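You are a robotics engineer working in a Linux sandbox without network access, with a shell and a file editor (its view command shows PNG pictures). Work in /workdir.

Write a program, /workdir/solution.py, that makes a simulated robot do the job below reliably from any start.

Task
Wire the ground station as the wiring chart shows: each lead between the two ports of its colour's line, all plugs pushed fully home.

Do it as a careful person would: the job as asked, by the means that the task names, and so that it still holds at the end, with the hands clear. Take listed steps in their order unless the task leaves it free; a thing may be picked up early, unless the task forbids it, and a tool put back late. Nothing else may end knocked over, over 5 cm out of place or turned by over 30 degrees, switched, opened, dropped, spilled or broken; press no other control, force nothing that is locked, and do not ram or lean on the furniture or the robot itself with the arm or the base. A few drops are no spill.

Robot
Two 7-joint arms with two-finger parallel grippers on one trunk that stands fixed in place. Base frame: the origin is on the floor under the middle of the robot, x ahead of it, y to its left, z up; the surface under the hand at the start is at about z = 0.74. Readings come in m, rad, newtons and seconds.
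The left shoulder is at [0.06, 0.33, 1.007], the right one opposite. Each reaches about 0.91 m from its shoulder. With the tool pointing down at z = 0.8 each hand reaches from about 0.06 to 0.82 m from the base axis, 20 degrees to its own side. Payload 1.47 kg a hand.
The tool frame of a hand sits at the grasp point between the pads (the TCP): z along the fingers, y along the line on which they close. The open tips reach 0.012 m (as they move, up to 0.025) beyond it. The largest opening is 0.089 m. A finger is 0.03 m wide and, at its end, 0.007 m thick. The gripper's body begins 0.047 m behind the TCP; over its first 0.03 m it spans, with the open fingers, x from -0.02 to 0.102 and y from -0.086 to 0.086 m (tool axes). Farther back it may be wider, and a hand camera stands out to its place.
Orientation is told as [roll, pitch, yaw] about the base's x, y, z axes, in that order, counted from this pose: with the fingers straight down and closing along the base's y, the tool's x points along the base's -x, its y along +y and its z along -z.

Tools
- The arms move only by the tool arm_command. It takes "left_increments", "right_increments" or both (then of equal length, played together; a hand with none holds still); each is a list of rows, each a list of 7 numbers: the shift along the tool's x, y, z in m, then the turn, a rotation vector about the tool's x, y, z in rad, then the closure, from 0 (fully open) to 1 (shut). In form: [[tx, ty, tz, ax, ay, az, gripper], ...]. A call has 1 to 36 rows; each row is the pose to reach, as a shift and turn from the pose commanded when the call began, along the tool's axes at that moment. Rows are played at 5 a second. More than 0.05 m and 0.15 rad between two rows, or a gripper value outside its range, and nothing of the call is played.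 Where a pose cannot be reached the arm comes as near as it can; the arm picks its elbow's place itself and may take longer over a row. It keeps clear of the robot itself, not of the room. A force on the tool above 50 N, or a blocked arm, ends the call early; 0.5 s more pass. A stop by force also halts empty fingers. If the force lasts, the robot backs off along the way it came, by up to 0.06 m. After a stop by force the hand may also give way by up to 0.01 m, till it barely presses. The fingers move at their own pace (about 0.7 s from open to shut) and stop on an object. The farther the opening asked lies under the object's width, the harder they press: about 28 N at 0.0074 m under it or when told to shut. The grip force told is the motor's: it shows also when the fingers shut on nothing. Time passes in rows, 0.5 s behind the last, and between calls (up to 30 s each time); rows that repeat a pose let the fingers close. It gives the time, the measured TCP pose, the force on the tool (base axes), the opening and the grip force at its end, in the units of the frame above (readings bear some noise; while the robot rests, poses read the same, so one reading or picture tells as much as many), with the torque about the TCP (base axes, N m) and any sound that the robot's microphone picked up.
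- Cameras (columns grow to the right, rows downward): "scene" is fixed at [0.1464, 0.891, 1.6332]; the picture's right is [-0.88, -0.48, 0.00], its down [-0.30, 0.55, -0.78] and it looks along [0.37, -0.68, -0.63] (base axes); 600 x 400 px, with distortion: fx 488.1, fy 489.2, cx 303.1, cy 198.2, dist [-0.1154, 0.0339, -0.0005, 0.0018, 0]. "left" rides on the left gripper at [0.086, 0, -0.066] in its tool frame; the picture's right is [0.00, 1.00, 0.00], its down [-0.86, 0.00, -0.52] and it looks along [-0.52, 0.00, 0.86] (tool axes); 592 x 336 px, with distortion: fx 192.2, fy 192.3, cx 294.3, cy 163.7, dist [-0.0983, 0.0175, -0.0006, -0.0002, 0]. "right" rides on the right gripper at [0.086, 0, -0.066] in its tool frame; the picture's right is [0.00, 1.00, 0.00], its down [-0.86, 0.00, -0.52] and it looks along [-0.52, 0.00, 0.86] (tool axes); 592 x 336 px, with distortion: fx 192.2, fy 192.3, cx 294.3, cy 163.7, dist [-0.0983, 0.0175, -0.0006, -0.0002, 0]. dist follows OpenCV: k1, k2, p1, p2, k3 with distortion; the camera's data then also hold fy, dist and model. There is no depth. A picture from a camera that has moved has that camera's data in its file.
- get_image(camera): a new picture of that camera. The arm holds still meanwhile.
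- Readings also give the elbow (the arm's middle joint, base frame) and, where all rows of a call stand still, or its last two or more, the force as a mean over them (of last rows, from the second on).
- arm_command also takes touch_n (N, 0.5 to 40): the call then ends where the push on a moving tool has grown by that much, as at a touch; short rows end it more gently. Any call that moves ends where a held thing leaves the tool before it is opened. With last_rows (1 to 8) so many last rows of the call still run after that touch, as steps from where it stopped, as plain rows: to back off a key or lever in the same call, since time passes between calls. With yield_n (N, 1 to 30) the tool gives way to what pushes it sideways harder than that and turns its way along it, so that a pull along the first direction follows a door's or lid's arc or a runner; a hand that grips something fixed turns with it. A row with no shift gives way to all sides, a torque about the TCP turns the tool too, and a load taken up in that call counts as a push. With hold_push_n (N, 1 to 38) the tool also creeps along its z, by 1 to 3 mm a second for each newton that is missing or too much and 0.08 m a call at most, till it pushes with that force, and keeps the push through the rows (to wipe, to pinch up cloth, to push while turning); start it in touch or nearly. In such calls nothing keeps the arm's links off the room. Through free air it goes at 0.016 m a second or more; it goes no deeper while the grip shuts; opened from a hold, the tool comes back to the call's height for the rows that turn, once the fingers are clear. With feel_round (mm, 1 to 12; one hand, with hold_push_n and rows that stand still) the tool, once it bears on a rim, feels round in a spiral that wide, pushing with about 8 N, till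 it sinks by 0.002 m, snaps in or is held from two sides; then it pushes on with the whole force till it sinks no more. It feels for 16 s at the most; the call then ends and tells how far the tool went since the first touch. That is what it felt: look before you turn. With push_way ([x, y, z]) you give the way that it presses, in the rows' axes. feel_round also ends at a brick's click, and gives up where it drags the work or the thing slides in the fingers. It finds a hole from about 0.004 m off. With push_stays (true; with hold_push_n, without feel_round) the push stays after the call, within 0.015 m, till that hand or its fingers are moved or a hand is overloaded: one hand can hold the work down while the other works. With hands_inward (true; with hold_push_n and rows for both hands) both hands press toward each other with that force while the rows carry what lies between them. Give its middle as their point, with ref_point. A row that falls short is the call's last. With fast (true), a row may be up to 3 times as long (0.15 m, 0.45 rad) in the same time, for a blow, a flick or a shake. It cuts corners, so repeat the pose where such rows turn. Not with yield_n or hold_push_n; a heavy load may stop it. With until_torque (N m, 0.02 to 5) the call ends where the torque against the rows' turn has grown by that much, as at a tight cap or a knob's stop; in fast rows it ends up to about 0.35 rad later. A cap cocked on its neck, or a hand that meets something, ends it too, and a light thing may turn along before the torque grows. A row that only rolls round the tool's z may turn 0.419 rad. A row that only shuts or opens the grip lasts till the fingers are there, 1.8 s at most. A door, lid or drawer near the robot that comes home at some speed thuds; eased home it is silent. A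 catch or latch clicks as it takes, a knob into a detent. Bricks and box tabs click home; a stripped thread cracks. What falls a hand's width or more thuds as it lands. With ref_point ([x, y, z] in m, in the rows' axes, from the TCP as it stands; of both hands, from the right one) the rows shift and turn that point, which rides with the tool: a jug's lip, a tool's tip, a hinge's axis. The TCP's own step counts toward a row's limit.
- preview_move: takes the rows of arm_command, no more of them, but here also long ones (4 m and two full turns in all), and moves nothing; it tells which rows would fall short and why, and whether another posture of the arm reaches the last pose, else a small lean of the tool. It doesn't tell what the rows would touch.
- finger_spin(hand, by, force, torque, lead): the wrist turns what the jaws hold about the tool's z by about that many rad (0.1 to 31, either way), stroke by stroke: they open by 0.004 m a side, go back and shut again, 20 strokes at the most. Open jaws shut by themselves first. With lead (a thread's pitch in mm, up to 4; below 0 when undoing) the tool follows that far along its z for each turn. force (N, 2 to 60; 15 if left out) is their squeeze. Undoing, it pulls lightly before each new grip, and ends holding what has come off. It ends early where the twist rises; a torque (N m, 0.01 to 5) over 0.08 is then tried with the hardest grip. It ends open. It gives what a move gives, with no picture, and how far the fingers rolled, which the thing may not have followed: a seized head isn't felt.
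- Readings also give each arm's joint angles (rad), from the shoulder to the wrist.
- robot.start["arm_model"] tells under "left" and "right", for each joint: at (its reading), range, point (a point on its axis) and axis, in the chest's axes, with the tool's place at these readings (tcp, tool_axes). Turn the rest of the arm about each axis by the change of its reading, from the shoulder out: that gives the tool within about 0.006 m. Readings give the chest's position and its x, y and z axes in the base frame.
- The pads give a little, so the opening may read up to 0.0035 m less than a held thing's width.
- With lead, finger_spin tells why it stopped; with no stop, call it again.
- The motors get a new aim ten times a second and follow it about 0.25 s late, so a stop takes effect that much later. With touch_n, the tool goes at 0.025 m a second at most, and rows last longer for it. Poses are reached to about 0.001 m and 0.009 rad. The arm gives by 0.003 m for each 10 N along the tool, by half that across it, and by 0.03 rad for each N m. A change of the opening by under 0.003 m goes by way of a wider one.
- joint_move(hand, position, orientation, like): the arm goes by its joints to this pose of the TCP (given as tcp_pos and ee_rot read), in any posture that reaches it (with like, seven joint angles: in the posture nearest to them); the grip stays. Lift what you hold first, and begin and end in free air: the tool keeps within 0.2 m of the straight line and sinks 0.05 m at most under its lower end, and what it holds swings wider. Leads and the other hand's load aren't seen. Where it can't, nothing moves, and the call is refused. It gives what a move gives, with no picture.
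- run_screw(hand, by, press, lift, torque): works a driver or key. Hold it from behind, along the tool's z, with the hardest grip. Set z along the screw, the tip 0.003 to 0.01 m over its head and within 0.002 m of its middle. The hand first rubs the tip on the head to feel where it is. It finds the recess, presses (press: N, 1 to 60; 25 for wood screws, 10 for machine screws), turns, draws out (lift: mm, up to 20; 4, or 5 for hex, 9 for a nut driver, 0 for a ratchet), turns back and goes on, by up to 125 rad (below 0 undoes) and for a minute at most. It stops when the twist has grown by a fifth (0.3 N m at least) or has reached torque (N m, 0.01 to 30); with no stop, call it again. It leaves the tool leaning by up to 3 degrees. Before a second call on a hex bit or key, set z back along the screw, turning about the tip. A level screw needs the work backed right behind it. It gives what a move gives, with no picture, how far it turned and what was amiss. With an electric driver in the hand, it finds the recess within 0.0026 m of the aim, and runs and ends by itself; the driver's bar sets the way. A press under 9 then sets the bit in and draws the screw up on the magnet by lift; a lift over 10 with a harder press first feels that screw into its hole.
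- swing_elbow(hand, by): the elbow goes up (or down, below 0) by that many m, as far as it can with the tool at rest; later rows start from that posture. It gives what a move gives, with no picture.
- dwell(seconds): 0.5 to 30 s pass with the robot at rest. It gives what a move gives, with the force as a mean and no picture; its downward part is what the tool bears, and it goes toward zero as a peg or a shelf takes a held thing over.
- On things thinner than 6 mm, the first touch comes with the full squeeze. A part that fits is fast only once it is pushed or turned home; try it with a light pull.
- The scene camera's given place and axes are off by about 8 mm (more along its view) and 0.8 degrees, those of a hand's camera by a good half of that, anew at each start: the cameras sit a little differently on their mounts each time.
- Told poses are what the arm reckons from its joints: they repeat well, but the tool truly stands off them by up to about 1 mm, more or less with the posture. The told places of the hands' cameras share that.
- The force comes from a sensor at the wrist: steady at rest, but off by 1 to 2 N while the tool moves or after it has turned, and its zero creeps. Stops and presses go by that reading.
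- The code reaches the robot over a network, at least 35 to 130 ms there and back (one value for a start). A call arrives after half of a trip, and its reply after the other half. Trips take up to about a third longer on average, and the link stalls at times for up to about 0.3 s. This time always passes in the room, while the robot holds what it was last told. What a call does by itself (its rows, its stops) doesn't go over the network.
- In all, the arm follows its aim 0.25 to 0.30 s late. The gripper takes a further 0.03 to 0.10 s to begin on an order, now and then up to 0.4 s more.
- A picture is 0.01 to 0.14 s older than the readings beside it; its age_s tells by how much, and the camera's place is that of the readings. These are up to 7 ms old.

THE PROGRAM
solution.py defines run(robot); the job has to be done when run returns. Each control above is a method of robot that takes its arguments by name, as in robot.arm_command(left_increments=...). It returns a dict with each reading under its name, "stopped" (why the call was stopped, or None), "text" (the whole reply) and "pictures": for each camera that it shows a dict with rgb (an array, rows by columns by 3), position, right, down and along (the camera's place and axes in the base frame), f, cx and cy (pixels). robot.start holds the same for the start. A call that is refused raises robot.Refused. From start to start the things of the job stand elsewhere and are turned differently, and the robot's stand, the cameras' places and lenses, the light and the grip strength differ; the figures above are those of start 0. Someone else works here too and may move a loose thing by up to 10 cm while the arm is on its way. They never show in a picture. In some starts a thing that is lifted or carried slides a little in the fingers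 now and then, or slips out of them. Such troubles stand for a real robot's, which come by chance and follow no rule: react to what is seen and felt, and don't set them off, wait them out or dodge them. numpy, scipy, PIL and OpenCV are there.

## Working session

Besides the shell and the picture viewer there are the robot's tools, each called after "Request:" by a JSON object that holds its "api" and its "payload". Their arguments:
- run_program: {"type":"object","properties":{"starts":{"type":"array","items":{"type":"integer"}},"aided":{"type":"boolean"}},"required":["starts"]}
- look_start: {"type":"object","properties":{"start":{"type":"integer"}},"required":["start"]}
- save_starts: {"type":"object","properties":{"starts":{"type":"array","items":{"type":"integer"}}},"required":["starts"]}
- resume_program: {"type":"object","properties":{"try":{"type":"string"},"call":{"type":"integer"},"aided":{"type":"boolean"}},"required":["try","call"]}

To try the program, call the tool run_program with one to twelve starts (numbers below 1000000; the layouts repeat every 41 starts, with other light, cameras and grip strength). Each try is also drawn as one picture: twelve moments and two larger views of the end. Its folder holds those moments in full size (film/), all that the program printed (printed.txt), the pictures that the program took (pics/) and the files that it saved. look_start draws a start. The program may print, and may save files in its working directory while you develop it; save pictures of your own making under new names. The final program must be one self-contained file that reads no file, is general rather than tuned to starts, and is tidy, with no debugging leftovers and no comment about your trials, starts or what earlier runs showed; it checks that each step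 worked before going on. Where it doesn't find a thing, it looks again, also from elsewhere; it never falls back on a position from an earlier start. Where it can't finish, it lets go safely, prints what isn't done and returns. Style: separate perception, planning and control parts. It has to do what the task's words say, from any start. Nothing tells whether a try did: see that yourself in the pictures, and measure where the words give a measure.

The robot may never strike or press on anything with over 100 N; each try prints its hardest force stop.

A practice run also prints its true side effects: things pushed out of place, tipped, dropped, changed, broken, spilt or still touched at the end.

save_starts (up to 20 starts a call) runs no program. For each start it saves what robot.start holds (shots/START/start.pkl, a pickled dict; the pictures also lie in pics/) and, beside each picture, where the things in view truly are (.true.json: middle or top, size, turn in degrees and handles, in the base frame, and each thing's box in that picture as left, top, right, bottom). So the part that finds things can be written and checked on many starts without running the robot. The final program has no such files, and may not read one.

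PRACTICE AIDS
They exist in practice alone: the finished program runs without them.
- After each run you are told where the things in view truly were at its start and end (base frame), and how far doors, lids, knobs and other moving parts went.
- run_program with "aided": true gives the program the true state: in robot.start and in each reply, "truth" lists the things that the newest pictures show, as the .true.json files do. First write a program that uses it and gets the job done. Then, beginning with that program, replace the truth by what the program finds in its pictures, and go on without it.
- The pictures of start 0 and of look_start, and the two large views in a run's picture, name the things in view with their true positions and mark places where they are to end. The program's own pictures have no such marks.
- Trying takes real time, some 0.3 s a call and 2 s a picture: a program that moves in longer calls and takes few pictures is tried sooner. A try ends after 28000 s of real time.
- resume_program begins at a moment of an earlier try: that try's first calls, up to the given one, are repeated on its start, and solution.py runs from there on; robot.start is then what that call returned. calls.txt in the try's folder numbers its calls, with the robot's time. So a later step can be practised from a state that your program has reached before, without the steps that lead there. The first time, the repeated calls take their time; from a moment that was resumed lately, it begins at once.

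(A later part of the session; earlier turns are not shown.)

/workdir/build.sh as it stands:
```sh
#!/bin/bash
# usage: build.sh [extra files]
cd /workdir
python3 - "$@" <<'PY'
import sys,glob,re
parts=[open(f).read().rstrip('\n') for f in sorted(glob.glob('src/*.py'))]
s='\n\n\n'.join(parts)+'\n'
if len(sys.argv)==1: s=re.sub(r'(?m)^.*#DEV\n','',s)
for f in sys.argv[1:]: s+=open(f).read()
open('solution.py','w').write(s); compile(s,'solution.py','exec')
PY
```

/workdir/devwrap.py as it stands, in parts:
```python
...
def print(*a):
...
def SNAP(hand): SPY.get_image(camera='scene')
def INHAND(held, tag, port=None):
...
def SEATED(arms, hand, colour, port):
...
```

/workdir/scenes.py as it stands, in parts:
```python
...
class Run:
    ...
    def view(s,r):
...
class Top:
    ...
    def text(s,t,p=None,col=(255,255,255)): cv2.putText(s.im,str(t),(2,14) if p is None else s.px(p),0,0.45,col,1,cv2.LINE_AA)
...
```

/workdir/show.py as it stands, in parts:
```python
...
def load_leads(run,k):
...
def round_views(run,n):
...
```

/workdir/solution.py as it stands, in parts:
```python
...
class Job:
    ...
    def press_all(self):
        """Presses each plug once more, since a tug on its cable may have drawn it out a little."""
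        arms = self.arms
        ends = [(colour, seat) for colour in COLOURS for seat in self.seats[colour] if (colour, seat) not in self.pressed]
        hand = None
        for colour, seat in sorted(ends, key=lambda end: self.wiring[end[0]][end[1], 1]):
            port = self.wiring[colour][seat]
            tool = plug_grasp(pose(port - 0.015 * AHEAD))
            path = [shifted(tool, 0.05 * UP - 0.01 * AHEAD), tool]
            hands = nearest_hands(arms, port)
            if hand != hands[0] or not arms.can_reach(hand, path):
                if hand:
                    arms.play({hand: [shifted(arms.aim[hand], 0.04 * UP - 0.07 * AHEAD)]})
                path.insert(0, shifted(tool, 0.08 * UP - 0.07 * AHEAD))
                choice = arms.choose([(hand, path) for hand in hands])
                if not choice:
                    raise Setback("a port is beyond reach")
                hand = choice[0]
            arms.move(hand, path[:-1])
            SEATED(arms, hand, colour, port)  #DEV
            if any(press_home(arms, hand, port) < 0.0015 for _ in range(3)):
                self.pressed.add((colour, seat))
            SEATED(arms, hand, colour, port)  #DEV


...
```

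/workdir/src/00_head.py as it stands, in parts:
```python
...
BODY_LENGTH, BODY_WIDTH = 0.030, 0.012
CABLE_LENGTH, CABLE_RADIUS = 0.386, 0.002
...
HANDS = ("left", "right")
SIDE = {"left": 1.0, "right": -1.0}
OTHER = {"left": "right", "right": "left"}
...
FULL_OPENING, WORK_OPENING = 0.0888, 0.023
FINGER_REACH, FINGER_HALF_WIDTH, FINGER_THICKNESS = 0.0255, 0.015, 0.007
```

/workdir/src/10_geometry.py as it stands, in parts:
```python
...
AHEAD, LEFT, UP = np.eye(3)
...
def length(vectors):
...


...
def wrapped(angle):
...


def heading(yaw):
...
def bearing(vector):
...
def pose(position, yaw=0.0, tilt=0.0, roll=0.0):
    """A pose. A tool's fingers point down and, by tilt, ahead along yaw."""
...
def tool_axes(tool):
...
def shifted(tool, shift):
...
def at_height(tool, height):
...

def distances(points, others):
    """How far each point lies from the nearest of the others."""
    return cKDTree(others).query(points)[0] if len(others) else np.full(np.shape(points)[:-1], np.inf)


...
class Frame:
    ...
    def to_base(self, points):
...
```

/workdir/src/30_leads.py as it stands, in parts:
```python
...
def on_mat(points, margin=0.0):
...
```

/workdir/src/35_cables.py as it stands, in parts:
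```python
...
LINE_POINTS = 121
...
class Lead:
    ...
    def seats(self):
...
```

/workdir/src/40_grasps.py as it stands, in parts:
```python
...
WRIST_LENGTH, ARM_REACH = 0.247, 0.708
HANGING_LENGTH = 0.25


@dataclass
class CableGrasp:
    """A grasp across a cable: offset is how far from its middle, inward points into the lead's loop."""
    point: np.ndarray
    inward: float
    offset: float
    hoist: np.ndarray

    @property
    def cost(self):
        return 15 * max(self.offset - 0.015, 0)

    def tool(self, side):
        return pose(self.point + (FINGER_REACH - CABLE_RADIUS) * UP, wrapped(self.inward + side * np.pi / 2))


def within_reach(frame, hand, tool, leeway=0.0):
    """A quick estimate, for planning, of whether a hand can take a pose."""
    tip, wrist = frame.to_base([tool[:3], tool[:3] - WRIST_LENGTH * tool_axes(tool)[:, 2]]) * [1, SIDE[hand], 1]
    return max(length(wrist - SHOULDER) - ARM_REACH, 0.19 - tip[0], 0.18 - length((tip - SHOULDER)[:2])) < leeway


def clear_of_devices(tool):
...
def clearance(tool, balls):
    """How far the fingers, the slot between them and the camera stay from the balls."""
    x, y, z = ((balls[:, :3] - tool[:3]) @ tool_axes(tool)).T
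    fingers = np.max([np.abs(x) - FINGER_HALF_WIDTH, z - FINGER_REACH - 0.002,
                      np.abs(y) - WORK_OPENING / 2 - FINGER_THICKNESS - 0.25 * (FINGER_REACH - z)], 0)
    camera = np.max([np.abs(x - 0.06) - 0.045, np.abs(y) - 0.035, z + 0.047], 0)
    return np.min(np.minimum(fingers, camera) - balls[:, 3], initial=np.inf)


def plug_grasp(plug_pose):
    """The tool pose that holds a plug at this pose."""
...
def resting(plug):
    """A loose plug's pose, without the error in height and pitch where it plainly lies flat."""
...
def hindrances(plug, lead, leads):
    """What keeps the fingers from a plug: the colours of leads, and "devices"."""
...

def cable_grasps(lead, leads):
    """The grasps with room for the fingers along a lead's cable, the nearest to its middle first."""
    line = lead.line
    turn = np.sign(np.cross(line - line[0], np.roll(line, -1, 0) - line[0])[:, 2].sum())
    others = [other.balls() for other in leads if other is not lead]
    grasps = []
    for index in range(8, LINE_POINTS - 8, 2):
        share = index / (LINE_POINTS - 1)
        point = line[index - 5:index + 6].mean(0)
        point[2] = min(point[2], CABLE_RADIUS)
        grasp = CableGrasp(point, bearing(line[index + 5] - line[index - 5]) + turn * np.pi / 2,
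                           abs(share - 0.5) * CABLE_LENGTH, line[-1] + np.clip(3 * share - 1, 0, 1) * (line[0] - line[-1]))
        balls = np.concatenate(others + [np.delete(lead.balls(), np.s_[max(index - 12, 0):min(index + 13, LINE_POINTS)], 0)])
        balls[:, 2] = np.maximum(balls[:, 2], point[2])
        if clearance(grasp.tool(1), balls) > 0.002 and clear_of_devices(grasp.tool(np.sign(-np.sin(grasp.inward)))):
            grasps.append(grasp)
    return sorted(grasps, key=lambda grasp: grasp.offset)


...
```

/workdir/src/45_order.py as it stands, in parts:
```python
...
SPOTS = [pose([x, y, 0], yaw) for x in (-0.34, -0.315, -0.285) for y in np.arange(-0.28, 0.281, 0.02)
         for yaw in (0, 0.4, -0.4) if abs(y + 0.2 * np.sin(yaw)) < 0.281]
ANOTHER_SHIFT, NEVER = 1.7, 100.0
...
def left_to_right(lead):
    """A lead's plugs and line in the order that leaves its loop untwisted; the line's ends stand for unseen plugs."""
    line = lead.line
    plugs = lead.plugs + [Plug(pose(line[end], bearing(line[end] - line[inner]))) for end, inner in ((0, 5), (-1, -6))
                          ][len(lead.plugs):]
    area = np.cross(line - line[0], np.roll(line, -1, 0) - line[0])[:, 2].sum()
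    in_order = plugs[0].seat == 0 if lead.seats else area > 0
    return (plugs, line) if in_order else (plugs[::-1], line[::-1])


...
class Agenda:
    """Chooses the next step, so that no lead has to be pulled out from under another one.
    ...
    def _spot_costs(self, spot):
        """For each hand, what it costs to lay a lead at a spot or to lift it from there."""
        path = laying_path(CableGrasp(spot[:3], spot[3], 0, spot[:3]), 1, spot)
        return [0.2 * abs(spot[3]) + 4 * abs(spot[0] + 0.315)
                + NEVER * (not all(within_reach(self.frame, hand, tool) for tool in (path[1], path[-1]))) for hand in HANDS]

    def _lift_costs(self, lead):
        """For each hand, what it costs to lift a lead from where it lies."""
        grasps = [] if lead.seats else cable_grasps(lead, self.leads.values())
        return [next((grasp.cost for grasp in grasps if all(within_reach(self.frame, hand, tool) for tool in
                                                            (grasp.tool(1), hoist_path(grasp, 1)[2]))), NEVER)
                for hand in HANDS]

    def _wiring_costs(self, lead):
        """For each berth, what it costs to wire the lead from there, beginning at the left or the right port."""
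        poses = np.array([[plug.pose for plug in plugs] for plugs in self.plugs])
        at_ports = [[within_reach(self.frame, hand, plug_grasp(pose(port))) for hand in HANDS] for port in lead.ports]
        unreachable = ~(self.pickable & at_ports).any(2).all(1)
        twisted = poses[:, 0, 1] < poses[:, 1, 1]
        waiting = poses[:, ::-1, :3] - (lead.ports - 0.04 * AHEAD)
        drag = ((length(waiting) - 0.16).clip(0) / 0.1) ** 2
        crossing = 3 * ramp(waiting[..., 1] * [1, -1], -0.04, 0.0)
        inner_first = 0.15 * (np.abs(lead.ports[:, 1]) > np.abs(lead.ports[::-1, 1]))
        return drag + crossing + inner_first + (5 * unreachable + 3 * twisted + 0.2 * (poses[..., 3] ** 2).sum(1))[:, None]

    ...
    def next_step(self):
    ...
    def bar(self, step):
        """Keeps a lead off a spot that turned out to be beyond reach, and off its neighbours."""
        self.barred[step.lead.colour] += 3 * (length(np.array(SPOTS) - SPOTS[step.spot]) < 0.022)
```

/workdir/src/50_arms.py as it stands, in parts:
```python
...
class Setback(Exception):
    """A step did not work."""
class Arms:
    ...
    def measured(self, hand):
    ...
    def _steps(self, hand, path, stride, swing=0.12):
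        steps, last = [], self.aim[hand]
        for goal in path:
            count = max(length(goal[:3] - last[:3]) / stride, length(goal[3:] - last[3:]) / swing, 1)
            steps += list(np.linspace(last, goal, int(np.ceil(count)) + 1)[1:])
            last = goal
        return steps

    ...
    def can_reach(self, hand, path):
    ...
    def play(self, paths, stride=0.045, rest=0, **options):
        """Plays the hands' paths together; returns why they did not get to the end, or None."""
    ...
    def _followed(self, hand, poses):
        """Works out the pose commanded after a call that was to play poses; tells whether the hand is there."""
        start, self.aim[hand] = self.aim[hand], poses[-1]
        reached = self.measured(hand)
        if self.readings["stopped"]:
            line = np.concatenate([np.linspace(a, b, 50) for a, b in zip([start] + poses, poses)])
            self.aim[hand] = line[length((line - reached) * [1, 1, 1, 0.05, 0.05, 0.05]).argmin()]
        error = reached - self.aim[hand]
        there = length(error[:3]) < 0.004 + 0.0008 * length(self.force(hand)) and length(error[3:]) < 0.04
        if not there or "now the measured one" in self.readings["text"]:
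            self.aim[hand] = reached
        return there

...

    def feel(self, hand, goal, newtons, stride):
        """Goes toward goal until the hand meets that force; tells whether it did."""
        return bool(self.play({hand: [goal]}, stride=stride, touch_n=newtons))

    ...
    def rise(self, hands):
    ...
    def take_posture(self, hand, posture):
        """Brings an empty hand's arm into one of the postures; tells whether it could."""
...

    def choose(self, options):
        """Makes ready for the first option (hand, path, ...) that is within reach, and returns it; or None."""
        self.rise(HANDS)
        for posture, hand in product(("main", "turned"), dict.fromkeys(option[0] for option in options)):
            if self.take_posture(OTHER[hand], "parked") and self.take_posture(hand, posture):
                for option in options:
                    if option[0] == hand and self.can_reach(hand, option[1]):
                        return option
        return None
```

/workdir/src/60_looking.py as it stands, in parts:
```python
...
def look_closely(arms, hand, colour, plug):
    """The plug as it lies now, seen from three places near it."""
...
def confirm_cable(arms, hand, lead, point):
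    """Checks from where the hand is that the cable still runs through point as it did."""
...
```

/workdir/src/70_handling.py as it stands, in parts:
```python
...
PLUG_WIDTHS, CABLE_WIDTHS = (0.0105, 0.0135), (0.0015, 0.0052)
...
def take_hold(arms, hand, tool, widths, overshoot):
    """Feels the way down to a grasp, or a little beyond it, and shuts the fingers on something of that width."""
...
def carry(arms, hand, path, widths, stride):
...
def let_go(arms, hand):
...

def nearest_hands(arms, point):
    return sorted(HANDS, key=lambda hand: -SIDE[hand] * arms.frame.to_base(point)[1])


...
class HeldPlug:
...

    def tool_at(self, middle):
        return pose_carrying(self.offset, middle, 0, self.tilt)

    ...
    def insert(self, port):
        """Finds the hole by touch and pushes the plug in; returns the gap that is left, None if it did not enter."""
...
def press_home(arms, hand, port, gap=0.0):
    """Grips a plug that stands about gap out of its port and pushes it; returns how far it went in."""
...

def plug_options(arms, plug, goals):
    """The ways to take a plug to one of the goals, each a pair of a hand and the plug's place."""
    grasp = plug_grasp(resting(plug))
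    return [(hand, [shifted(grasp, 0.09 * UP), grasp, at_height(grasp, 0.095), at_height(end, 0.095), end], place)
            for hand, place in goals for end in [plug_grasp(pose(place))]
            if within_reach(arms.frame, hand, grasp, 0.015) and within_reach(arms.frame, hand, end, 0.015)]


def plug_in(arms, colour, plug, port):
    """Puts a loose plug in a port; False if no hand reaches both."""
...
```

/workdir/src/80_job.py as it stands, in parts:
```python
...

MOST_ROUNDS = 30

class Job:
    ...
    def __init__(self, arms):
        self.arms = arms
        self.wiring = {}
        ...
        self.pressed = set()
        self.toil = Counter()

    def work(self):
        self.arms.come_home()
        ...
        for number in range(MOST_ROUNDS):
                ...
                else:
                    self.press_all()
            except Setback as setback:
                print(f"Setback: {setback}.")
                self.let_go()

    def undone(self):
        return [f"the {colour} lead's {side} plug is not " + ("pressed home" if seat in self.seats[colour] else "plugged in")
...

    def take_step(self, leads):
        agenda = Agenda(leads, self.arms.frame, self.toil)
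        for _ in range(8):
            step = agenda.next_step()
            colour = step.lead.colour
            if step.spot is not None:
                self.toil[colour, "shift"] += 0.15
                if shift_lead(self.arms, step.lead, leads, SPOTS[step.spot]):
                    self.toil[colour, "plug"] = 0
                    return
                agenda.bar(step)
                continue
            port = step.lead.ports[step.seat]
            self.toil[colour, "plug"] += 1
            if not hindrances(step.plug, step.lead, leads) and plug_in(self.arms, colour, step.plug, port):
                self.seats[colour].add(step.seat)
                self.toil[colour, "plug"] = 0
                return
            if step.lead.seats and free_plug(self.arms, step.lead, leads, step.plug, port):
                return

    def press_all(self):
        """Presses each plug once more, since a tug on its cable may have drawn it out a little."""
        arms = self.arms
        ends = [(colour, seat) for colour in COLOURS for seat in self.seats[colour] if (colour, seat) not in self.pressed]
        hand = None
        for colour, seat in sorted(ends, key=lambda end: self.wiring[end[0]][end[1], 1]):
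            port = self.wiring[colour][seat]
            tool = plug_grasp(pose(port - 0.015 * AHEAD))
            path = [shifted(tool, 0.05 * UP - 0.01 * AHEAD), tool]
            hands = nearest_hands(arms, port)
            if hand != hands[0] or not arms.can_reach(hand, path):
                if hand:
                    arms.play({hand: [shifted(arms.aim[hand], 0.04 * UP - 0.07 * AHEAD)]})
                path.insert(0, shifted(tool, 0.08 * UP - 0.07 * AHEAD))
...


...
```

View /workdir/v/a.png

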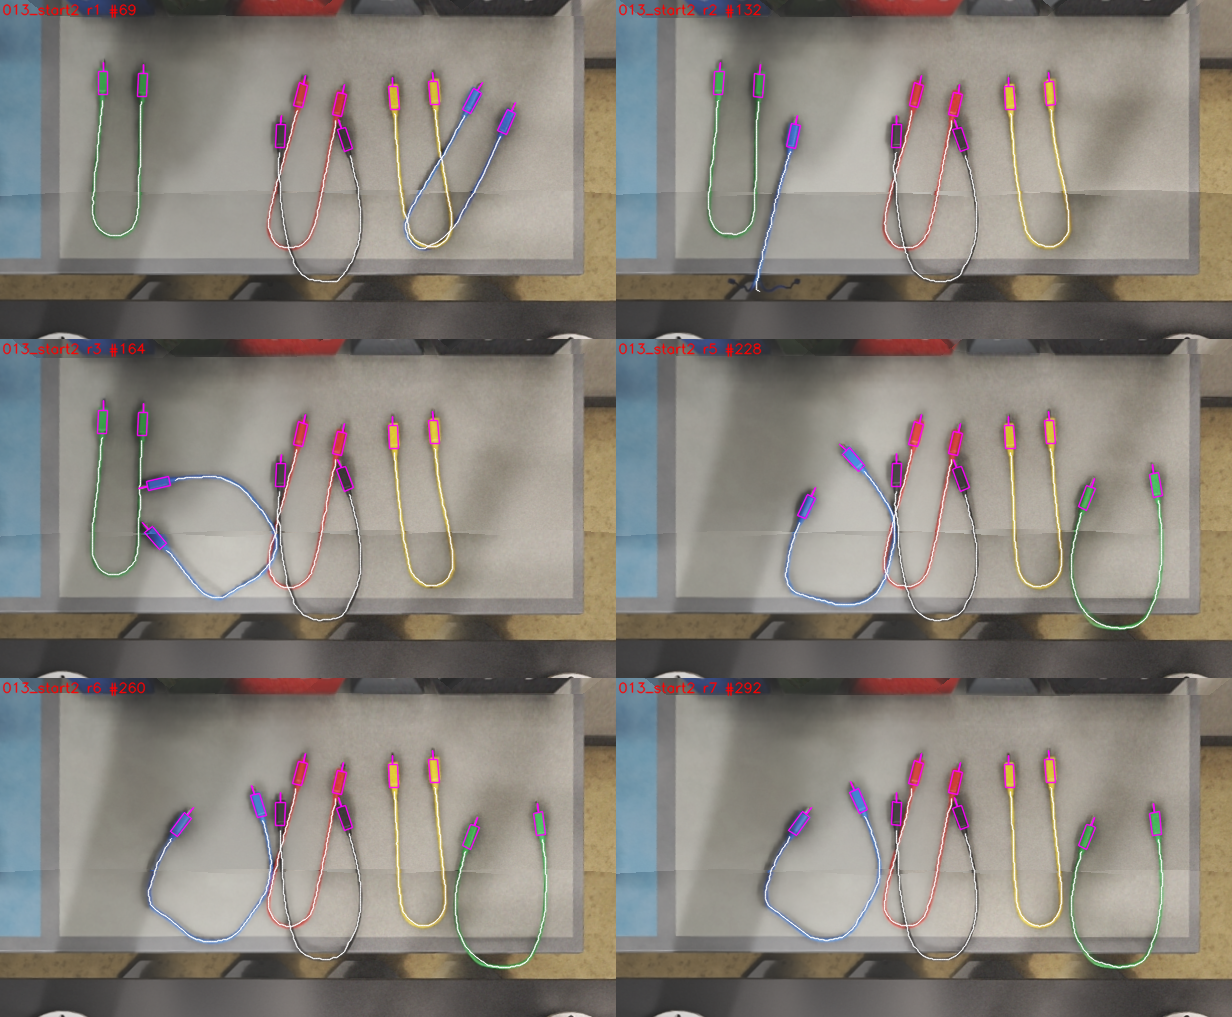

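```bash
cd /workdir; cp -r src src_v1; python3 - <<'EOF'
import re
def sub(f,a,b,cnt=1):
    s=open(f).read(); assert s.count(a)>=1,(f,a); open(f,'w').write(s.replace(a,b) if cnt==0 else s.replace(a,b,cnt))
def between(f,a,b,new):
    s=open(f).read(); i=s.index(a); j=s.index(b,i) if b else len(s); open(f,'w').write(s[:i]+new+s[j:])
g='src/40_grasps.py'
sub(g,"HANGING_LENGTH = 0.25\n","HANGING_LENGTH, LIFTING_OFFSET = 0.25, 0.042\n")
between(g,"@dataclass\nclass CableGrasp","def within_reach",'''@dataclass
class CableGrasp:
    """A grasp across a cable: run is how far along it from its middle, inward points into the lead's loop."""
    point: np.ndarray
    inward: float
    run: float = 0.0

    @property
    def offset(self):
        return abs(self.run)

    @property
    def cost(self):
        return 15 * max(self.offset - 0.015, 0) if self.offset < LIFTING_OFFSET else 1 + 4 * self.offset

    def tool(self, side):
        return pose(self.point + (FINGER_REACH - CABLE_RADIUS) * UP, wrapped(self.inward + side * np.pi / 2))


''')
between(g,"    fingers = np.max([np.abs(x)","    camera =",'''    fingers = np.max([np.abs(x) - FINGER_HALF_WIDTH, np.abs(y) - WORK_OPENING / 2 - FINGER_THICKNESS,
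                      z - FINGER_REACH - 0.002], 0)
''')
between(g,"def cable_grasps",None,'''def winding(line):
    """Above zero where a line runs anticlockwise, seen from above."""
    return np.cross(line - line[0], np.roll(line, -1, 0) - line[0])[:, 2].sum()


def balls_of_others(lead, leads):
    return np.concatenate([np.empty((0, 4))] + [other.balls() for other in leads if other is not lead])


def cable_grasps(lead, leads):
    """The grasps with room for the fingers along a lead's cable, the nearest to its middle first."""
    line, own, others = lead.line, lead.balls(), balls_of_others(lead, leads)
    grasps = []
    for index in range(8, LINE_POINTS - 8, 2):
        point = np.minimum(line[index - 5:index + 6].mean(0), [0, 1, CABLE_RADIUS])
        inward = bearing(line[index + 5] - line[index - 5]) + np.copysign(np.pi / 2, winding(line))
        grasp = CableGrasp(point, inward, (index / (LINE_POINTS - 1) - 0.5) * CABLE_LENGTH)
        balls = np.r_[others, np.delete(own, np.s_[max(index - 12, 0):min(index + 13, LINE_POINTS)], 0)]
        balls[:, 2] = np.maximum(balls[:, 2], point[2])
        if clearance(grasp.tool(1), balls) > 0.002 and any(clear_of_devices(grasp.tool(side)) for side in (1, -1)):
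            grasps.append(grasp)
    return sorted(grasps, key=lambda grasp: grasp.offset)


def hoist_path(lead, grasp, side):
    """The way on which the hand peels a lead off the table until it hangs clear, without dragging its plugs."""
    forward, height = (lead.line[[0, -1]].mean(0) - grasp.point) * [1, 1, 0], HANGING_LENGTH + grasp.offset
    return [shifted(grasp.tool(side), along * forward + up * height * UP)
            for along, up in ((0.18, 0.4), (0.59, 0.8), (1, 1), (0.9, 1.16))]


def laying_path(grasp, side, spot):
    """The way on which the hand lays a hanging lead down, plugs first, to end at the spot."""
    yaw = grasp.tool(side)[3]
    end = pose(spot[:3] + (FINGER_REACH + 0.004) * UP, yaw + wrapped(spot[3] + side * np.pi / 2 - yaw))
    scale = 1 + grasp.offset / HANGING_LENGTH
    forward = heading(spot[3]) * min(0.17 * scale, (-0.09 - spot[0]) / np.cos(spot[3]))
    return [shifted(end, along * forward + up * scale * UP) for along, up in (
        (0.9, 0.285), (1, 0.245), (1, 0.205), (0.76, 0.165), (0.35, 0.085), (0.04, 0.012), (0, 0))]


def hopping_path(grasp, side, place, turn, height):
    """The way on which the hand takes a piece of cable to a place nearby, while the rest stays on the table."""
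    start = grasp.tool(side)
    end = pose([*place[:2], FINGER_REACH + 0.004], start[3] + turn)
    return [at_height(start, end[2] + height), shifted(end, height * UP), shifted(end, 0.012 * UP), end]


def roomy_place(places, piece, lead, leads, wanted):
    """Of the places near the wanted one, that which leaves the most room around piece (points about the place)."""
    room = distances(places[:, None, :2] + piece[:, :2], balls_of_others(lead, leads)[:, :2]).min(1)
    return places[np.argmax(np.minimum(room, 0.04) - 0.15 * length(places - wanted))]


def nudge_shift(lead, leads):
    """A short shift of a lead that frees the middle of its cable and keeps it on the mat."""
    shifts = np.array([distance * heading(yaw) for distance in (0.035, 0.05, 0.07, 0.1)
                       for yaw in np.arange(0, 2 * np.pi, np.pi / 12)])
    moved = lead.balls()[:, :3] + shifts[:, None]
    astray = (~on_mat(moved, 0.01) | (moved[..., 0] > -0.02)).sum(1)
    middle = lead.line[LINE_POINTS // 2 - 5:LINE_POINTS // 2 + 6]
    return roomy_place(shifts[astray == astray.min()], middle, lead, leads, 0)


def free_place(lead, leads, plug, seat, frame):
    """A place for the loose plug of a half wired lead, from which one hand can plug it in; None if there is none."""
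    port, partner = lead.ports[seat], lead.ports[1 - seat]
    places = [np.array([x, y, BODY_WIDTH / 2]) for x in np.arange(-0.22, -0.07, 0.015)
              for y in port[1] + np.arange(-0.2, 0.2, 0.01)]
    places = [place for place in places if on_mat(place, -0.02) and length(place - partner) < 0.68 * CABLE_LENGTH
              and (place - partner)[1] / (port - partner)[1] > 0.4
              and any(all(within_reach(frame, hand, plug_grasp(pose(end))) for end in (place, port)) for hand in HANDS)]
    if not places:
        return None
    wanted = (plug.pose[:3] + port - 0.1 * AHEAD) / 2
    return roomy_place(np.array(places), np.outer([-0.03, 0, 0.02], AHEAD), lead, leads, wanted)


def nearest_hands(frame, point):
    return sorted(HANDS, key=lambda hand: -SIDE[hand] * frame.to_base(point)[1])


def cable_options(frame, grasps, onward):
    """The ways (hand, path) to take one of the grasps and go on along onward(grasp, side), the best first."""
    options = []
    for number, grasp in enumerate(grasps[:7:3]):
        for rank, hand in enumerate(nearest_hands(frame, (grasp.point + onward(grasp, 1)[-1][:3]) / 2)):
            for side in (1, -1):
                path = [shifted(grasp.tool(side), 0.07 * UP), grasp.tool(side)] + onward(grasp, side)
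                if (clear_of_devices(path[1]) and clear_of_devices(path[-1])
                        and all(within_reach(frame, hand, tool, 0.015) for tool in path)):
                    options.append((number + 2 * rank + 4 * (side != SIDE[hand]), hand, path))
    return [option[1:] for option in sorted(options, key=lambda option: option[0])]


def shift_options(frame, lead, leads, spot):
    """The ways to lift a lead by the middle of its cable, carry it hanging and lay it down at spot."""
    return cable_options(frame, [grasp for grasp in cable_grasps(lead, leads) if grasp.offset < LIFTING_OFFSET],
                         lambda grasp, side: hoist_path(lead, grasp, side) + laying_path(grasp, side, spot))


def handy_grasps(frame, lead, leads):
    return [grasp for grasp in cable_grasps(lead, leads)
            if on_mat(grasp.point, 0.01) and any(within_reach(frame, hand, grasp.tool(1)) for hand in HANDS)]


def nudge_options(frame, lead, leads):
    """The ways to draw a lead aside so that it can be lifted by its middle."""
    shift = nudge_shift(lead, leads)
    return cable_options(frame, handy_grasps(frame, lead, leads),
                         lambda grasp, side: hopping_path(grasp, side, grasp.point + shift, 0, 0.02))


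def freeing_options(frame, lead, leads, plug, seat):
    """The ways to take a plug that cannot go straight to its port to a better place, by the cable behind it."""
    place = free_place(lead, leads, plug, seat, frame)
    if place is None:
        return []

    def onward(grasp, side):
        rest = CABLE_LENGTH / 2 - grasp.run + 0.02
        return hopping_path(grasp, side, place - rest * AHEAD, -bearing(plug.pose[:3] - grasp.point), 0.02 + rest)

    grasps = [grasp for grasp in handy_grasps(frame, lead, leads) if grasp.run > 0 and all(
        length(tool[:3] - lead.plugs[0].tail) < 0.9 * (CABLE_LENGTH / 2 + grasp.run) for tool in onward(grasp, 1))]
    return cable_options(frame, sorted(grasps, key=lambda grasp: -grasp.run), onward)


def plug_options(frame, plug, port):
    """The ways (hand, path) to take a loose plug to a port."""
    start, end = plug_grasp(resting(plug)), plug_grasp(pose(port - 0.01 * AHEAD))
    return [(hand, [shifted(start, 0.09 * UP), start, at_height(start, 0.095), at_height(end, 0.095), end])
            for hand in nearest_hands(frame, (start[:3] + port) / 2 + 0.1 * start[3] * LEFT)
            if within_reach(frame, hand, start, 0.015) and within_reach(frame, hand, end, 0.015)]
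''')
o='src/45_order.py'
sub(o,"    area = np.cross(line - line[0], np.roll(line, -1, 0) - line[0])[:, 2].sum()\n    in_order = plugs[0].seat == 0 if lead.seats else area > 0\n","    in_order = plugs[0].seat == 0 if lead.seats else winding(line) > 0\n")
sub(o,"CableGrasp(spot[:3], spot[3], 0, spot[:3])","CableGrasp(spot[:3], spot[3])")
between(o,"        grasps = [] if lead.seats else","    def _wiring_costs",'''        grasps = [] if lead.seats else cable_grasps(lead, self.leads.values())
        return [next((grasp.cost for grasp in grasps if within_reach(self.frame, hand, grasp.tool(1)) and (
            grasp.offset > LIFTING_OFFSET or within_reach(self.frame, hand, hoist_path(lead, grasp, 1)[2]))), NEVER)
            for hand in HANDS]

''')
a='src/50_arms.py'
between(a,"        error = reached - self.aim[hand]","    def feel",'''        there = "out of reach" not in self.readings["text"] and length((reached - self.aim[hand])[:3]) < 0.02
        if not there or "now the measured one" in self.readings["text"]:
            self.aim[hand] = reached
        return there

    def move(self, hand, path, stride=0.045, rest=0):
        """Follows a path to its end, going on past poses that the arm only comes near."""
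        for _ in range(4):
            steps = self._steps(hand, path, stride)
            trouble = self.play({hand: path}, stride, rest)
            if not trouble:
                return
            if self.readings["stopped"]:
                break
            path = steps[nearest_pose(steps, self.aim[hand]) + 2:] or steps[-1:]
        raise Setback(trouble)

''')
sub(a,"line[length((line - reached) * [1, 1, 1, 0.05, 0.05, 0.05]).argmin()]","line[nearest_pose(line, reached)]")
sub(a,"            count = max(length(goal[:3] - last[:3]) / stride, length(goal[3:] - last[3:]) / swing, 1)\n            steps += list(np.linspace(last, goal, int(np.ceil(count)) + 1)[1:])","            count = max(length(goal[:3] - last[:3]) / stride, length(goal[3:] - last[3:]) / swing, 1)\n            steps += list(np.linspace(last, goal, int(np.ceil(count - 1e-6)) + 1)[1:])")
between(a,"    def choose",None,'''    def choose(self, options, attempt=0):
        """Makes ready for the first option (hand, path) within reach and returns it; later attempts start later."""
        first = attempt % max(len(options), 1)
        options = options[first:] + options[:first]
        self.rise(HANDS)
        for posture, hand in product(("main", "turned"), dict.fromkeys(hand for hand, _ in options)):
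            if self.take_posture(OTHER[hand], "parked") and self.take_posture(hand, posture):
                for option in options:
                    if option[0] == hand and self.can_reach(*option):
                        return option
        return None
''')
sub('src/10_geometry.py',"def distances(points",'''def nearest_pose(poses, tool):
    return length((np.array(poses) - tool) * [1, 1, 1, 0.05, 0.05, 0.05]).argmin()


def distances(points''')
h='src/70_handling.py'
between(h,"def nearest_hands","    def tool_at",'''def move_cable(arms, lead, options, attempt):
    """Takes a lead by its cable along one of the options; False if none is within reach."""
    choice = arms.choose(options, attempt)
    if not choice:
        return False
    hand, path = choice
    print("SHIFT" if len(path) > 7 else "FREE", lead.colour, hand, path[1], path[-1])  #DEV
    arms.move(hand, path[:1], rest=2)
    confirm_cable(arms, hand, lead, path[1][:3] - FINGER_REACH * UP)
    take_hold(arms, hand, path[1], CABLE_WIDTHS, 0.006)
    for first in range(2, len(path) - 1, 3):
        carry(arms, hand, path[:-1][first:first + 3], CABLE_WIDTHS, 0.02)
        first == 5 and SNAP(hand)  #DEV
    arms.feel(hand, path[-1], 3, 0.004)
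    let_go(arms, hand)
    return True


class HeldPlug:
    """A plug that a hand takes up from the pose where it lies."""

    def __init__(self, arms, hand, colour, lying):
        self.arms, self.hand, self.colour = arms, hand, colour
        take_hold(arms, hand, plug_grasp(lying), PLUG_WIDTHS, 0.0015)
        tool = arms.measured(hand)
        self.offset = (lying[:3] - tool[:3]) @ tool_axes(tool) * [1, 0, 1]
        self.tilt = tool[4] - lying[4]
        INHAND(self, "gripped")  #DEV

''')
between(h,"def plug_options",None,'''def plug_in(arms, colour, plug, port, attempt):
    """Puts a loose plug in a port; False if no hand reaches both."""
    choice = arms.choose(plug_options(arms.frame, plug, port), attempt)
    if not choice:
        return False
    hand, path = choice
    lying = resting(look_closely(arms, hand, colour, plug))
    if not arms.can_reach(hand, path[1:]) and arms.choose([choice]):
        arms.move(hand, path[:1])
    gap = HeldPlug(arms, hand, colour, lying).insert(port)
    if gap is None:
        raise Setback(f"the {colour} plug did not go into its port")
    snapped = "snap" in arms.heard
    let_go(arms, hand)
    for _ in range(3):
        if snapped and gap < 0.002:
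            break
        travel = press_home(arms, hand, port, gap)
        gap, snapped = gap - travel, travel < 0.001 or "snap" in arms.heard
    SEATED(arms, hand, colour, port)  #DEV
    return True
''')
j='src/80_job.py'
sub(j,"MOST_ROUNDS = 30","MOST_ROUNDS = 36")
sub(j,"        self.toil = Counter()\n","        self.toil = Counter()\n        self.setbacks = 0\n")
sub(j,'''                    self.press_all()
            except Setback as setback:
                print(f"Setback: {setback}.")
''','''                    self.press_all()
                self.setbacks = 0
            except Setback as setback:
                print(f"Setback: {setback}.")
                self.setbacks += 1
''')
between(j,"    def take_step","    def press_all",'''    def take_step(self, leads):
        """Takes the first step of the agenda that turns out to be possible."""
        agenda = Agenda(leads, self.arms.frame, self.toil)
        for refusals in range(8):
            step = agenda.next_step()
            if self.plug(step, leads) if step.spot is None else self.shift(step, leads, refusals):
                return
            agenda.bar(step)
        raise Setback("no step is within reach")

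    def shift(self, step, leads, refusals):
        arms, lead = self.arms, step.lead
        self.toil[lead.colour, "shift"] += 0.15
        options = shift_options(arms.frame, lead, leads, SPOTS[step.spot])
        moved = move_cable(arms, lead, options, self.setbacks)
        if not moved and (not options or refusals >= 3):
            moved = move_cable(arms, lead, nudge_options(arms.frame, lead, leads), self.setbacks)
        if moved:
            self.toil[lead.colour, "plug"] = 0
        return moved

    def plug(self, step, leads):
        arms, lead = self.arms, step.lead
        self.toil[lead.colour, "plug"] += 1
        stubborn = lead.seats and self.toil[lead.colour, "plug"] % 3 == 0
        if (not stubborn and not hindrances(step.plug, lead, leads)
                and plug_in(arms, lead.colour, step.plug, lead.ports[step.seat], self.setbacks)):
            self.seats[lead.colour].add(step.seat)
            self.toil[lead.colour, "plug"] = 0
            return True
        return bool(lead.seats) and move_cable(
            arms, lead, freeing_options(arms.frame, lead, leads, step.plug, step.seat), self.setbacks)

''')
sub(o,'''        self.barred[step.lead.colour] += 3 * (length(np.array(SPOTS) - SPOTS[step.spot]) < 0.022)''','''        if step.spot is not None:
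            self.barred[step.lead.colour] += 3 * (length(np.array(SPOTS) - SPOTS[step.spot]) < 0.022)''')
EOF
cat > ed.py <<'EOF'
def sub(f,a,b,cnt=1):
    s=open(f).read(); assert s.count(a)>=1,(f,a); open(f,'w').write(s.replace(a,b) if cnt==0 else s.replace(a,b,cnt))
def between(f,a,b,new):
    s=open(f).read(); i=s.index(a); j=s.index(b,i) if b else len(s); open(f,'w').write(s[:i]+new+s[j:])
import glob
S={f.split('/')[1][:2]:f for f in glob.glob('src/*.py')}
EOF
cat > t10.py <<'EOF'
from show import *
ims=[]
for name,k in (('013_start2',1),('013_start2',2),('013_start3',15),('013_start3',19)):
    run=Run(name); n,toil,seats,leads=load_leads(run,k); t=time.time()
    ag=Agenda(leads,run.frame,toil); st=ag.next_step(); lead=st.lead
    T=Top(res=0.0013,views=[run.view(r) for r in round_views(run,n)])
    if st.spot is not None:
        o=shift_options(run.frame,lead,leads,SPOTS[st.spot]); print('shift',len(o)); o=nudge_options(run.frame,lead,leads)
    else:
        print(hindrances(st.plug,lead,leads)); o=freeing_options(run.frame,lead,leads,st.plug,st.seat)
    print(len(o),time.time()-t,[(h,p[1][[0,1,3]],p[-1][[0,1,3]]) for h,p in o[:2]])
    for h,p in o[:1]: T.line([p[1],p[-1]],(255,0,255),2); T.text('o',p[-1])
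    ims.append(T.im)
cv2.imwrite('v/a.png',np.vstack([np.hstack(ims[i:i+2]) for i in range(0,len(ims),2)]))
EOF
python3 t10.py; grep -h INHAND runs/013_start*/log.txt | paste - - | awk '{print}' | sed 's/INHAND//g' | cut -c1-130 | awk 'NR%1==0' | head -45
```

```text
AGENDA 10.27 blue:(-0.315,0.12,0.0) green:(-0.340,-0.26,0.0) blue:seat1 black:(-0.340,0.24,0.0) red:seat0 yellow:(-0.315,-0.08,0.0) yellow:seat1 green:seat0 black:(-0.340,-0.12,0.4) black:seat0
shift 0
12 1.1333916187286377 [('right', array([-0.224 , -0.1494,  2.5988]), array([-0.2543, -0.1319,  2.5988])), ('right', array([-0.2204, -0.2202, -0.5092]), array([-0.2507, -0.2027, -0.5092]))]
AGENDA 7.82 blue:(-0.315,0.12,0.0) green:(-0.340,-0.26,0.0) blue:seat1 black:(-0.340,0.24,0.0) red:seat0 yellow:(-0.315,-0.08,0.0) yellow:seat1 green:seat0 black:(-0.340,-0.12,0.4) black:seat0
shift 12
12 1.0159006118774414 [('left', array([-0.2674,  0.1985, -0.1981]), array([-0.2426,  0.1738, -0.1981])), ('left', array([-0.2612,  0.1972, -0.1991]), array([-0.2364,  0.1724, -0.1991]))]
AGENDA 0.0 black:seat1
set()
12 0.5840373039245605 [('right', array([-0.1781, -0.0805, -0.4166]), array([-0.1715, -0.1689, -0.2462])), ('right', array([-0.1943, -0.0706, -0.6681]), array([-0.1908, -0.1689, -0.4199]))]
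AGENDA 0.0 black:seat1
{'devices', 'green', 'black'}
5 0.5877947807312012 [('right', array([-0.0931, -0.0859,  0.7177]), array([-0.1586, -0.1689, -1.4422])), ('right', array([-0.1278, -0.0887, -0.074 ]), array([-0.2036, -0.1689, -1.3325]))]
 red left gripped [0.4 0.4 -0.3][-0.4 0.0] 	 red left brought [0.5 0.0 -0.3][-0.2 0.0] ring[0.3 0.3]
 red left gripped [0.6 -0.1 -0.2][-0.6 -1.0] 	 red left brought [0.4 0.5 0.2][0.3 -0.9] ring[0.1 0.3]
 yellow right gripped [1.3 0.6 -0.3][-0.0 0.0] 	 yellow right brought [0.4 -0.0 -0.2][0.0 0.0] 
 yellow left gripped [0.4 0.2 -0.3][-0.5 0.0] 	 yellow left brought [1.0 0.5 -0.5][-0.5 0.2] ring[0.1 0.0]
 green right gripped [0.9 0.5 -0.3][-0.9 0.0] 	 green right brought [0.8 0.3 0.5][-0.8 0.2] 
 green right gripped [0.8 -0.1 -0.3][0.4 0.0] 	 green right brought [0.7 -0.4 0.3][0.3 0.0] 
 blue left gripped [0.6 -0.3 -0.3][1.3 0.0] 	 blue left brought [-0.3 -0.3 0.8][0.9 -0.2] ring[-0.2 -0.2]
 blue right gripped [-0.7 0.2 -0.3][0.5 0.0] 	 blue right brought [-0.2 -0.2 -0.2][0.1 0.1] 
 black left gripped [2.1 0.1 -0.3][-0.1 0.0] 	 black left brought [1.4 -0.1 0.7][-0.2 -0.3] ring[0.7 0.6]
 black right gripped [-0.7 0.4 -0.3][-0.3 0.0] 	 black right brought [-1.3 -0.0 -0.5][-0.5 0.2] 
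 blue left gripped [0.3 -0.2 0.3][1.1 0.0] 	 blue left brought [-0.0 -0.4 -0.1][1.0 0.1] ring[0.3 0.2]
 blue left gripped [0.3 -0.6 0.3][-0.3 0.0] 	 blue left brought [0.0 -0.3 0.6][-0.2 0.0] ring[0.8 0.2]
 red left gripped [-0.0 0.2 0.3][0.7 0.0] 	 red left brought [-0.2 -0.7 0.7][0.5 0.2] ring[0.5 -0.0]
 red right gripped [-0.2 0.5 0.3][0.6 0.0] 	 red right brought [-0.6 0.3 0.7][-0.1 0.2] ring[0.3 0.4]
 yellow right gripped [0.6 0.2 0.3][0.8 0.0] 	 yellow right brought [-0.2 0.6 0.3][0.1 -0.1] ring[0.7 -0.2]
 yellow left gripped [0.1 -0.3 0.3][-0.4 0.0] 	 yellow left brought [-0.3 0.0 0.8][-0.8 0.0] ring[0.3 0.3]
 green right gripped [0.5 0.2 0.3][0.0 0.0] 	 green right brought [0.7 0.0 0.2][-0.2 -0.8] 
 green right gripped [0.2 -0.3 0.3][-1.7 0.0] 	 green right brought [-0.0 0.2 0.7][-0.8 0.1] ring[0.7 -0.5]
 black left gripped [0.3 -0.2 0.3][-0.9 0.0] 	 black left brought [0.2 -0.4 -0.1][-0.9 0.1] ring[-0.0 -0.0]
 black right gripped [-2.6 -0.2 0.3][0.3 0.0] 	 black right brought [-2.1 0.7 0.5][0.3 0.2] ring[0.7 0.2]
 red left gripped [0.1 -0.3 -0.2][0.4 1.0] 	 red left brought [0.5 -0.8 -0.0][0.9 1.1] ring[0.5 0.7]
 red right gripped [-0.3 0.6 -0.2][-0.3 0.0] 	 red right brought [-0.4 0.6 0.1][0.1 0.2] ring[-1.0 -0.9]
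 yellow right gripped [-0.7 -0.2 -0.1][-0.8 0.0] 	 yellow right brought [-0.2 -0.5 0.1][-0.5 0.2] ring[0.1 1.4]
 yellow left gripped [0.1 -0.7 -0.1][0.2 0.0] 	 yellow left brought [0.9 -0.9 0.2][0.1 0.1] ring[0.2 0.2]
 green right gripped [0.5 -0.0 -0.1][-0.9 0.0] 	 green right brought [0.2 0.3 0.3][-0.2 0.3] ring[-0.3 -0.8]
 green right gripped [1.1 0.3 -0.1][-0.5 0.0] 	 green right brought [1.2 0.4 0.7][-0.2 -0.9] ring[-0.3 -0.8]
 blue left gripped [1.2 -0.3 -0.2][0.7 1.0] 	 blue left brought [0.6 0.1 0.6][0.0 2.1] ring[-0.2 0.2]
 blue right gripped [-0.9 1.1 -0.1][-0.1 0.0] 	 blue right brought [0.2 -0.0 -0.3][-1.0 0.2] ring[-0.7 -0.8]
 black right gripped [-0.4 -0.8 -0.1][0.5 0.0] 	 black right brought [-0.8 -0.6 -0.7][0.2 2.1] ring[-0.1 1.7]
 black right gripped [0.1 1.6 -0.1][-18.2 -1.0] 	 black right brought [1.0 1.7 0.7][-6.1 -0.2] ring[-1.5 0.1]
 black right gripped [6.3 4.3 0.8][-92.8 -2.7] 	 black right brought [5.9 4.6 0.6][-93.2 -2.7] ring[0.2 1.6]
 black right gripped [5.7 5.4 2.2][-87.1 7.0] 	 black right brought [5.9 4.4 2.8][-88.2 7.1] 
 red left gripped [0.7 2.0 -0.3][1.0 0.0] 	 red left brought [-0.3 1.6 -0.7][1.0 0.3] ring[-0.2 0.2]
 red left gripped [-0.2 1.2 -0.4][0.4 1.0] 	 red left brought [0.9 0.9 0.1][-0.1 2.1] ring[-0.1 -2.0]
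 black right gripped [-2.8 -0.5 -0.3][0.4 0.0] 	 black right brought [-2.9 -0.3 -0.5][-0.3 2.9] ring[-0.1 -0.1]
 black right gripped [-2.6 -0.4 -0.3][-0.2 0.0] 	 black right brought [-2.3 -0.0 -0.4][-0.1 0.2] ring[0.6 -0.2]
 yellow right gripped [-0.5 -0.3 -0.3][-0.4 0.0] 	 yellow right brought [-0.7 -0.3 -0.1][-0.3 0.2] ring[1.2 0.2]
 yellow left gripped [1.2 1.4 -0.3][1.0 0.0] 	 yellow left brought [-0.6 1.0 -0.3][0.9 0.0] ring[0.6 0.4]
 green right gripped [0.3 0.3 -0.3][-0.1 0.0] 	 green right brought [-0.3 0.3 -0.1][0.2 0.1] ring[-0.2 -0.3]
 green left gripped [2.7 0.4 -0.3][1.3 0.0] 	 green left brought [0.9 2.0 -0.8][1.0 -0.1] ring[-0.3 0.0]
 blue left gripped [-0.2 0.9 -0.3][0.1 0.0] 	 blue left brought [0.5 1.5 0.8][0.2 -0.1] ring[-0.1 -1.6]
 blue left gripped [0.1 1.1 -0.2][0.1 -1.0] 	 blue left gripped [-0.4 0.4 -0.3][-0.7 0.0] 
 blue left brought [0.3 1.1 -0.1][0.1 0.1] ring[0.1 -1.6]	
```

View /workdir/v/a.png

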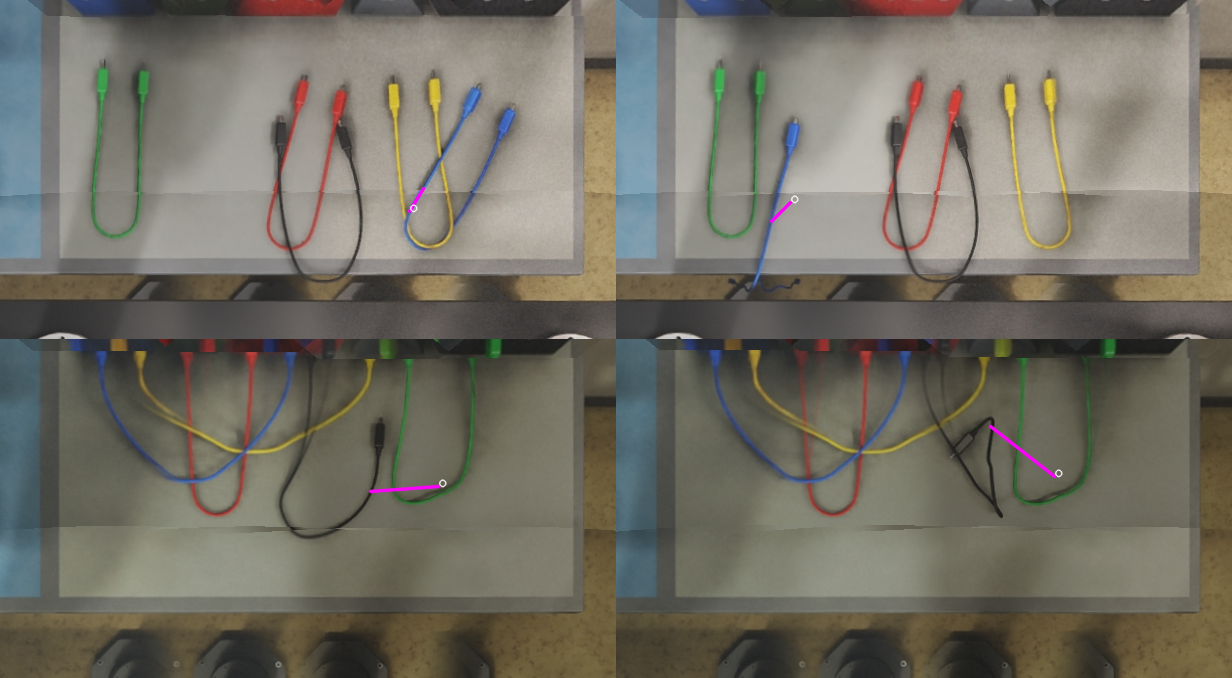

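```bash
cd /workdir; python3 - <<'EOF'
from ed import *
sub(S['80'],"hands = nearest_hands(arms, port)","hands = nearest_hands(arms.frame, port)")
EOF
cat > lint.py <<'EOF'
import ast,builtins,sys,symtable
src=open('solution.py').read(); tree=ast.parse(src); top=symtable.symtable(src,'s','exec')
defined={s.get_name() for s in top.get_symbols() if s.is_assigned() or s.is_imported() or s.is_namespace()}
used=set()
def walk(t):
    for s in t.get_symbols():
        if s.is_referenced() and (s.is_global() or t is top): used.add(s.get_name())
        if t.get_type()=='function' and s.is_local() and not s.is_referenced() and not s.get_name().startswith(('_','.')) and s.get_name()!='self' and not any(s.get_name() in [x.get_name() for x in c.get_symbols()] for c in t.get_children()): print('unused local',t.get_name(),s.get_name())
    for c in t.get_children(): walk(c)
walk(top)
print('undefined',used-defined-set(dir(builtins))); print('unused',defined-used)
attrs={n.attr for n in ast.walk(tree) if isinstance(n,ast.Attribute) and isinstance(n.ctx,ast.Load)}
print('unused methods',[f.name for c in ast.walk(tree) if isinstance(c,ast.ClassDef) for f in c.body if isinstance(f,ast.FunctionDef) and f.name not in attrs and not f.name.startswith('__')])
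print('long',[i+1 for i,l in enumerate(src.split('\n')) if len(l)>120][:60])
EOF
./build.sh devwrap.py; python3 lint.py
```

```text
unused local resampled count
unused local resampled run
unused local ring_row least
unused local _strengths z
unused local outline_strengths colour
unused local outline_strengths on_outline
unused local fit_plug ends
unused local seated_plug colour
unused local seated_plug tail
unused local balls_of_others lead
unused local hoist_path side
unused local hoist_path forward
unused local hoist_path height
unused local laying_path end
unused local laying_path forward
unused local free_place partner
unused local plug_options end
unused local loop_outline share
unused local __call__ cells
unused local __init__ spot
unused local __init__ loop
unused local _spot_costs path
unused local _lift_costs grasps
unused local _wiring_costs port
unused local _on_top later
unused local play stride
unused local play first
unused local look_with_both left_pose
unused local look_with_both middle
unused local overview offset
unused local call rgb
unused local SNAP hand
undefined {'SPY'}
unused {'DEVICE_HEIGHT'}
unused methods ['force']
long [997, 1013, 1020, 1039, 1057, 1112, 1403, 1551, 1610, 1651, 1659, 1667, 1674, 1683, 1686, 1687, 1691, 1693, 1694]
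```

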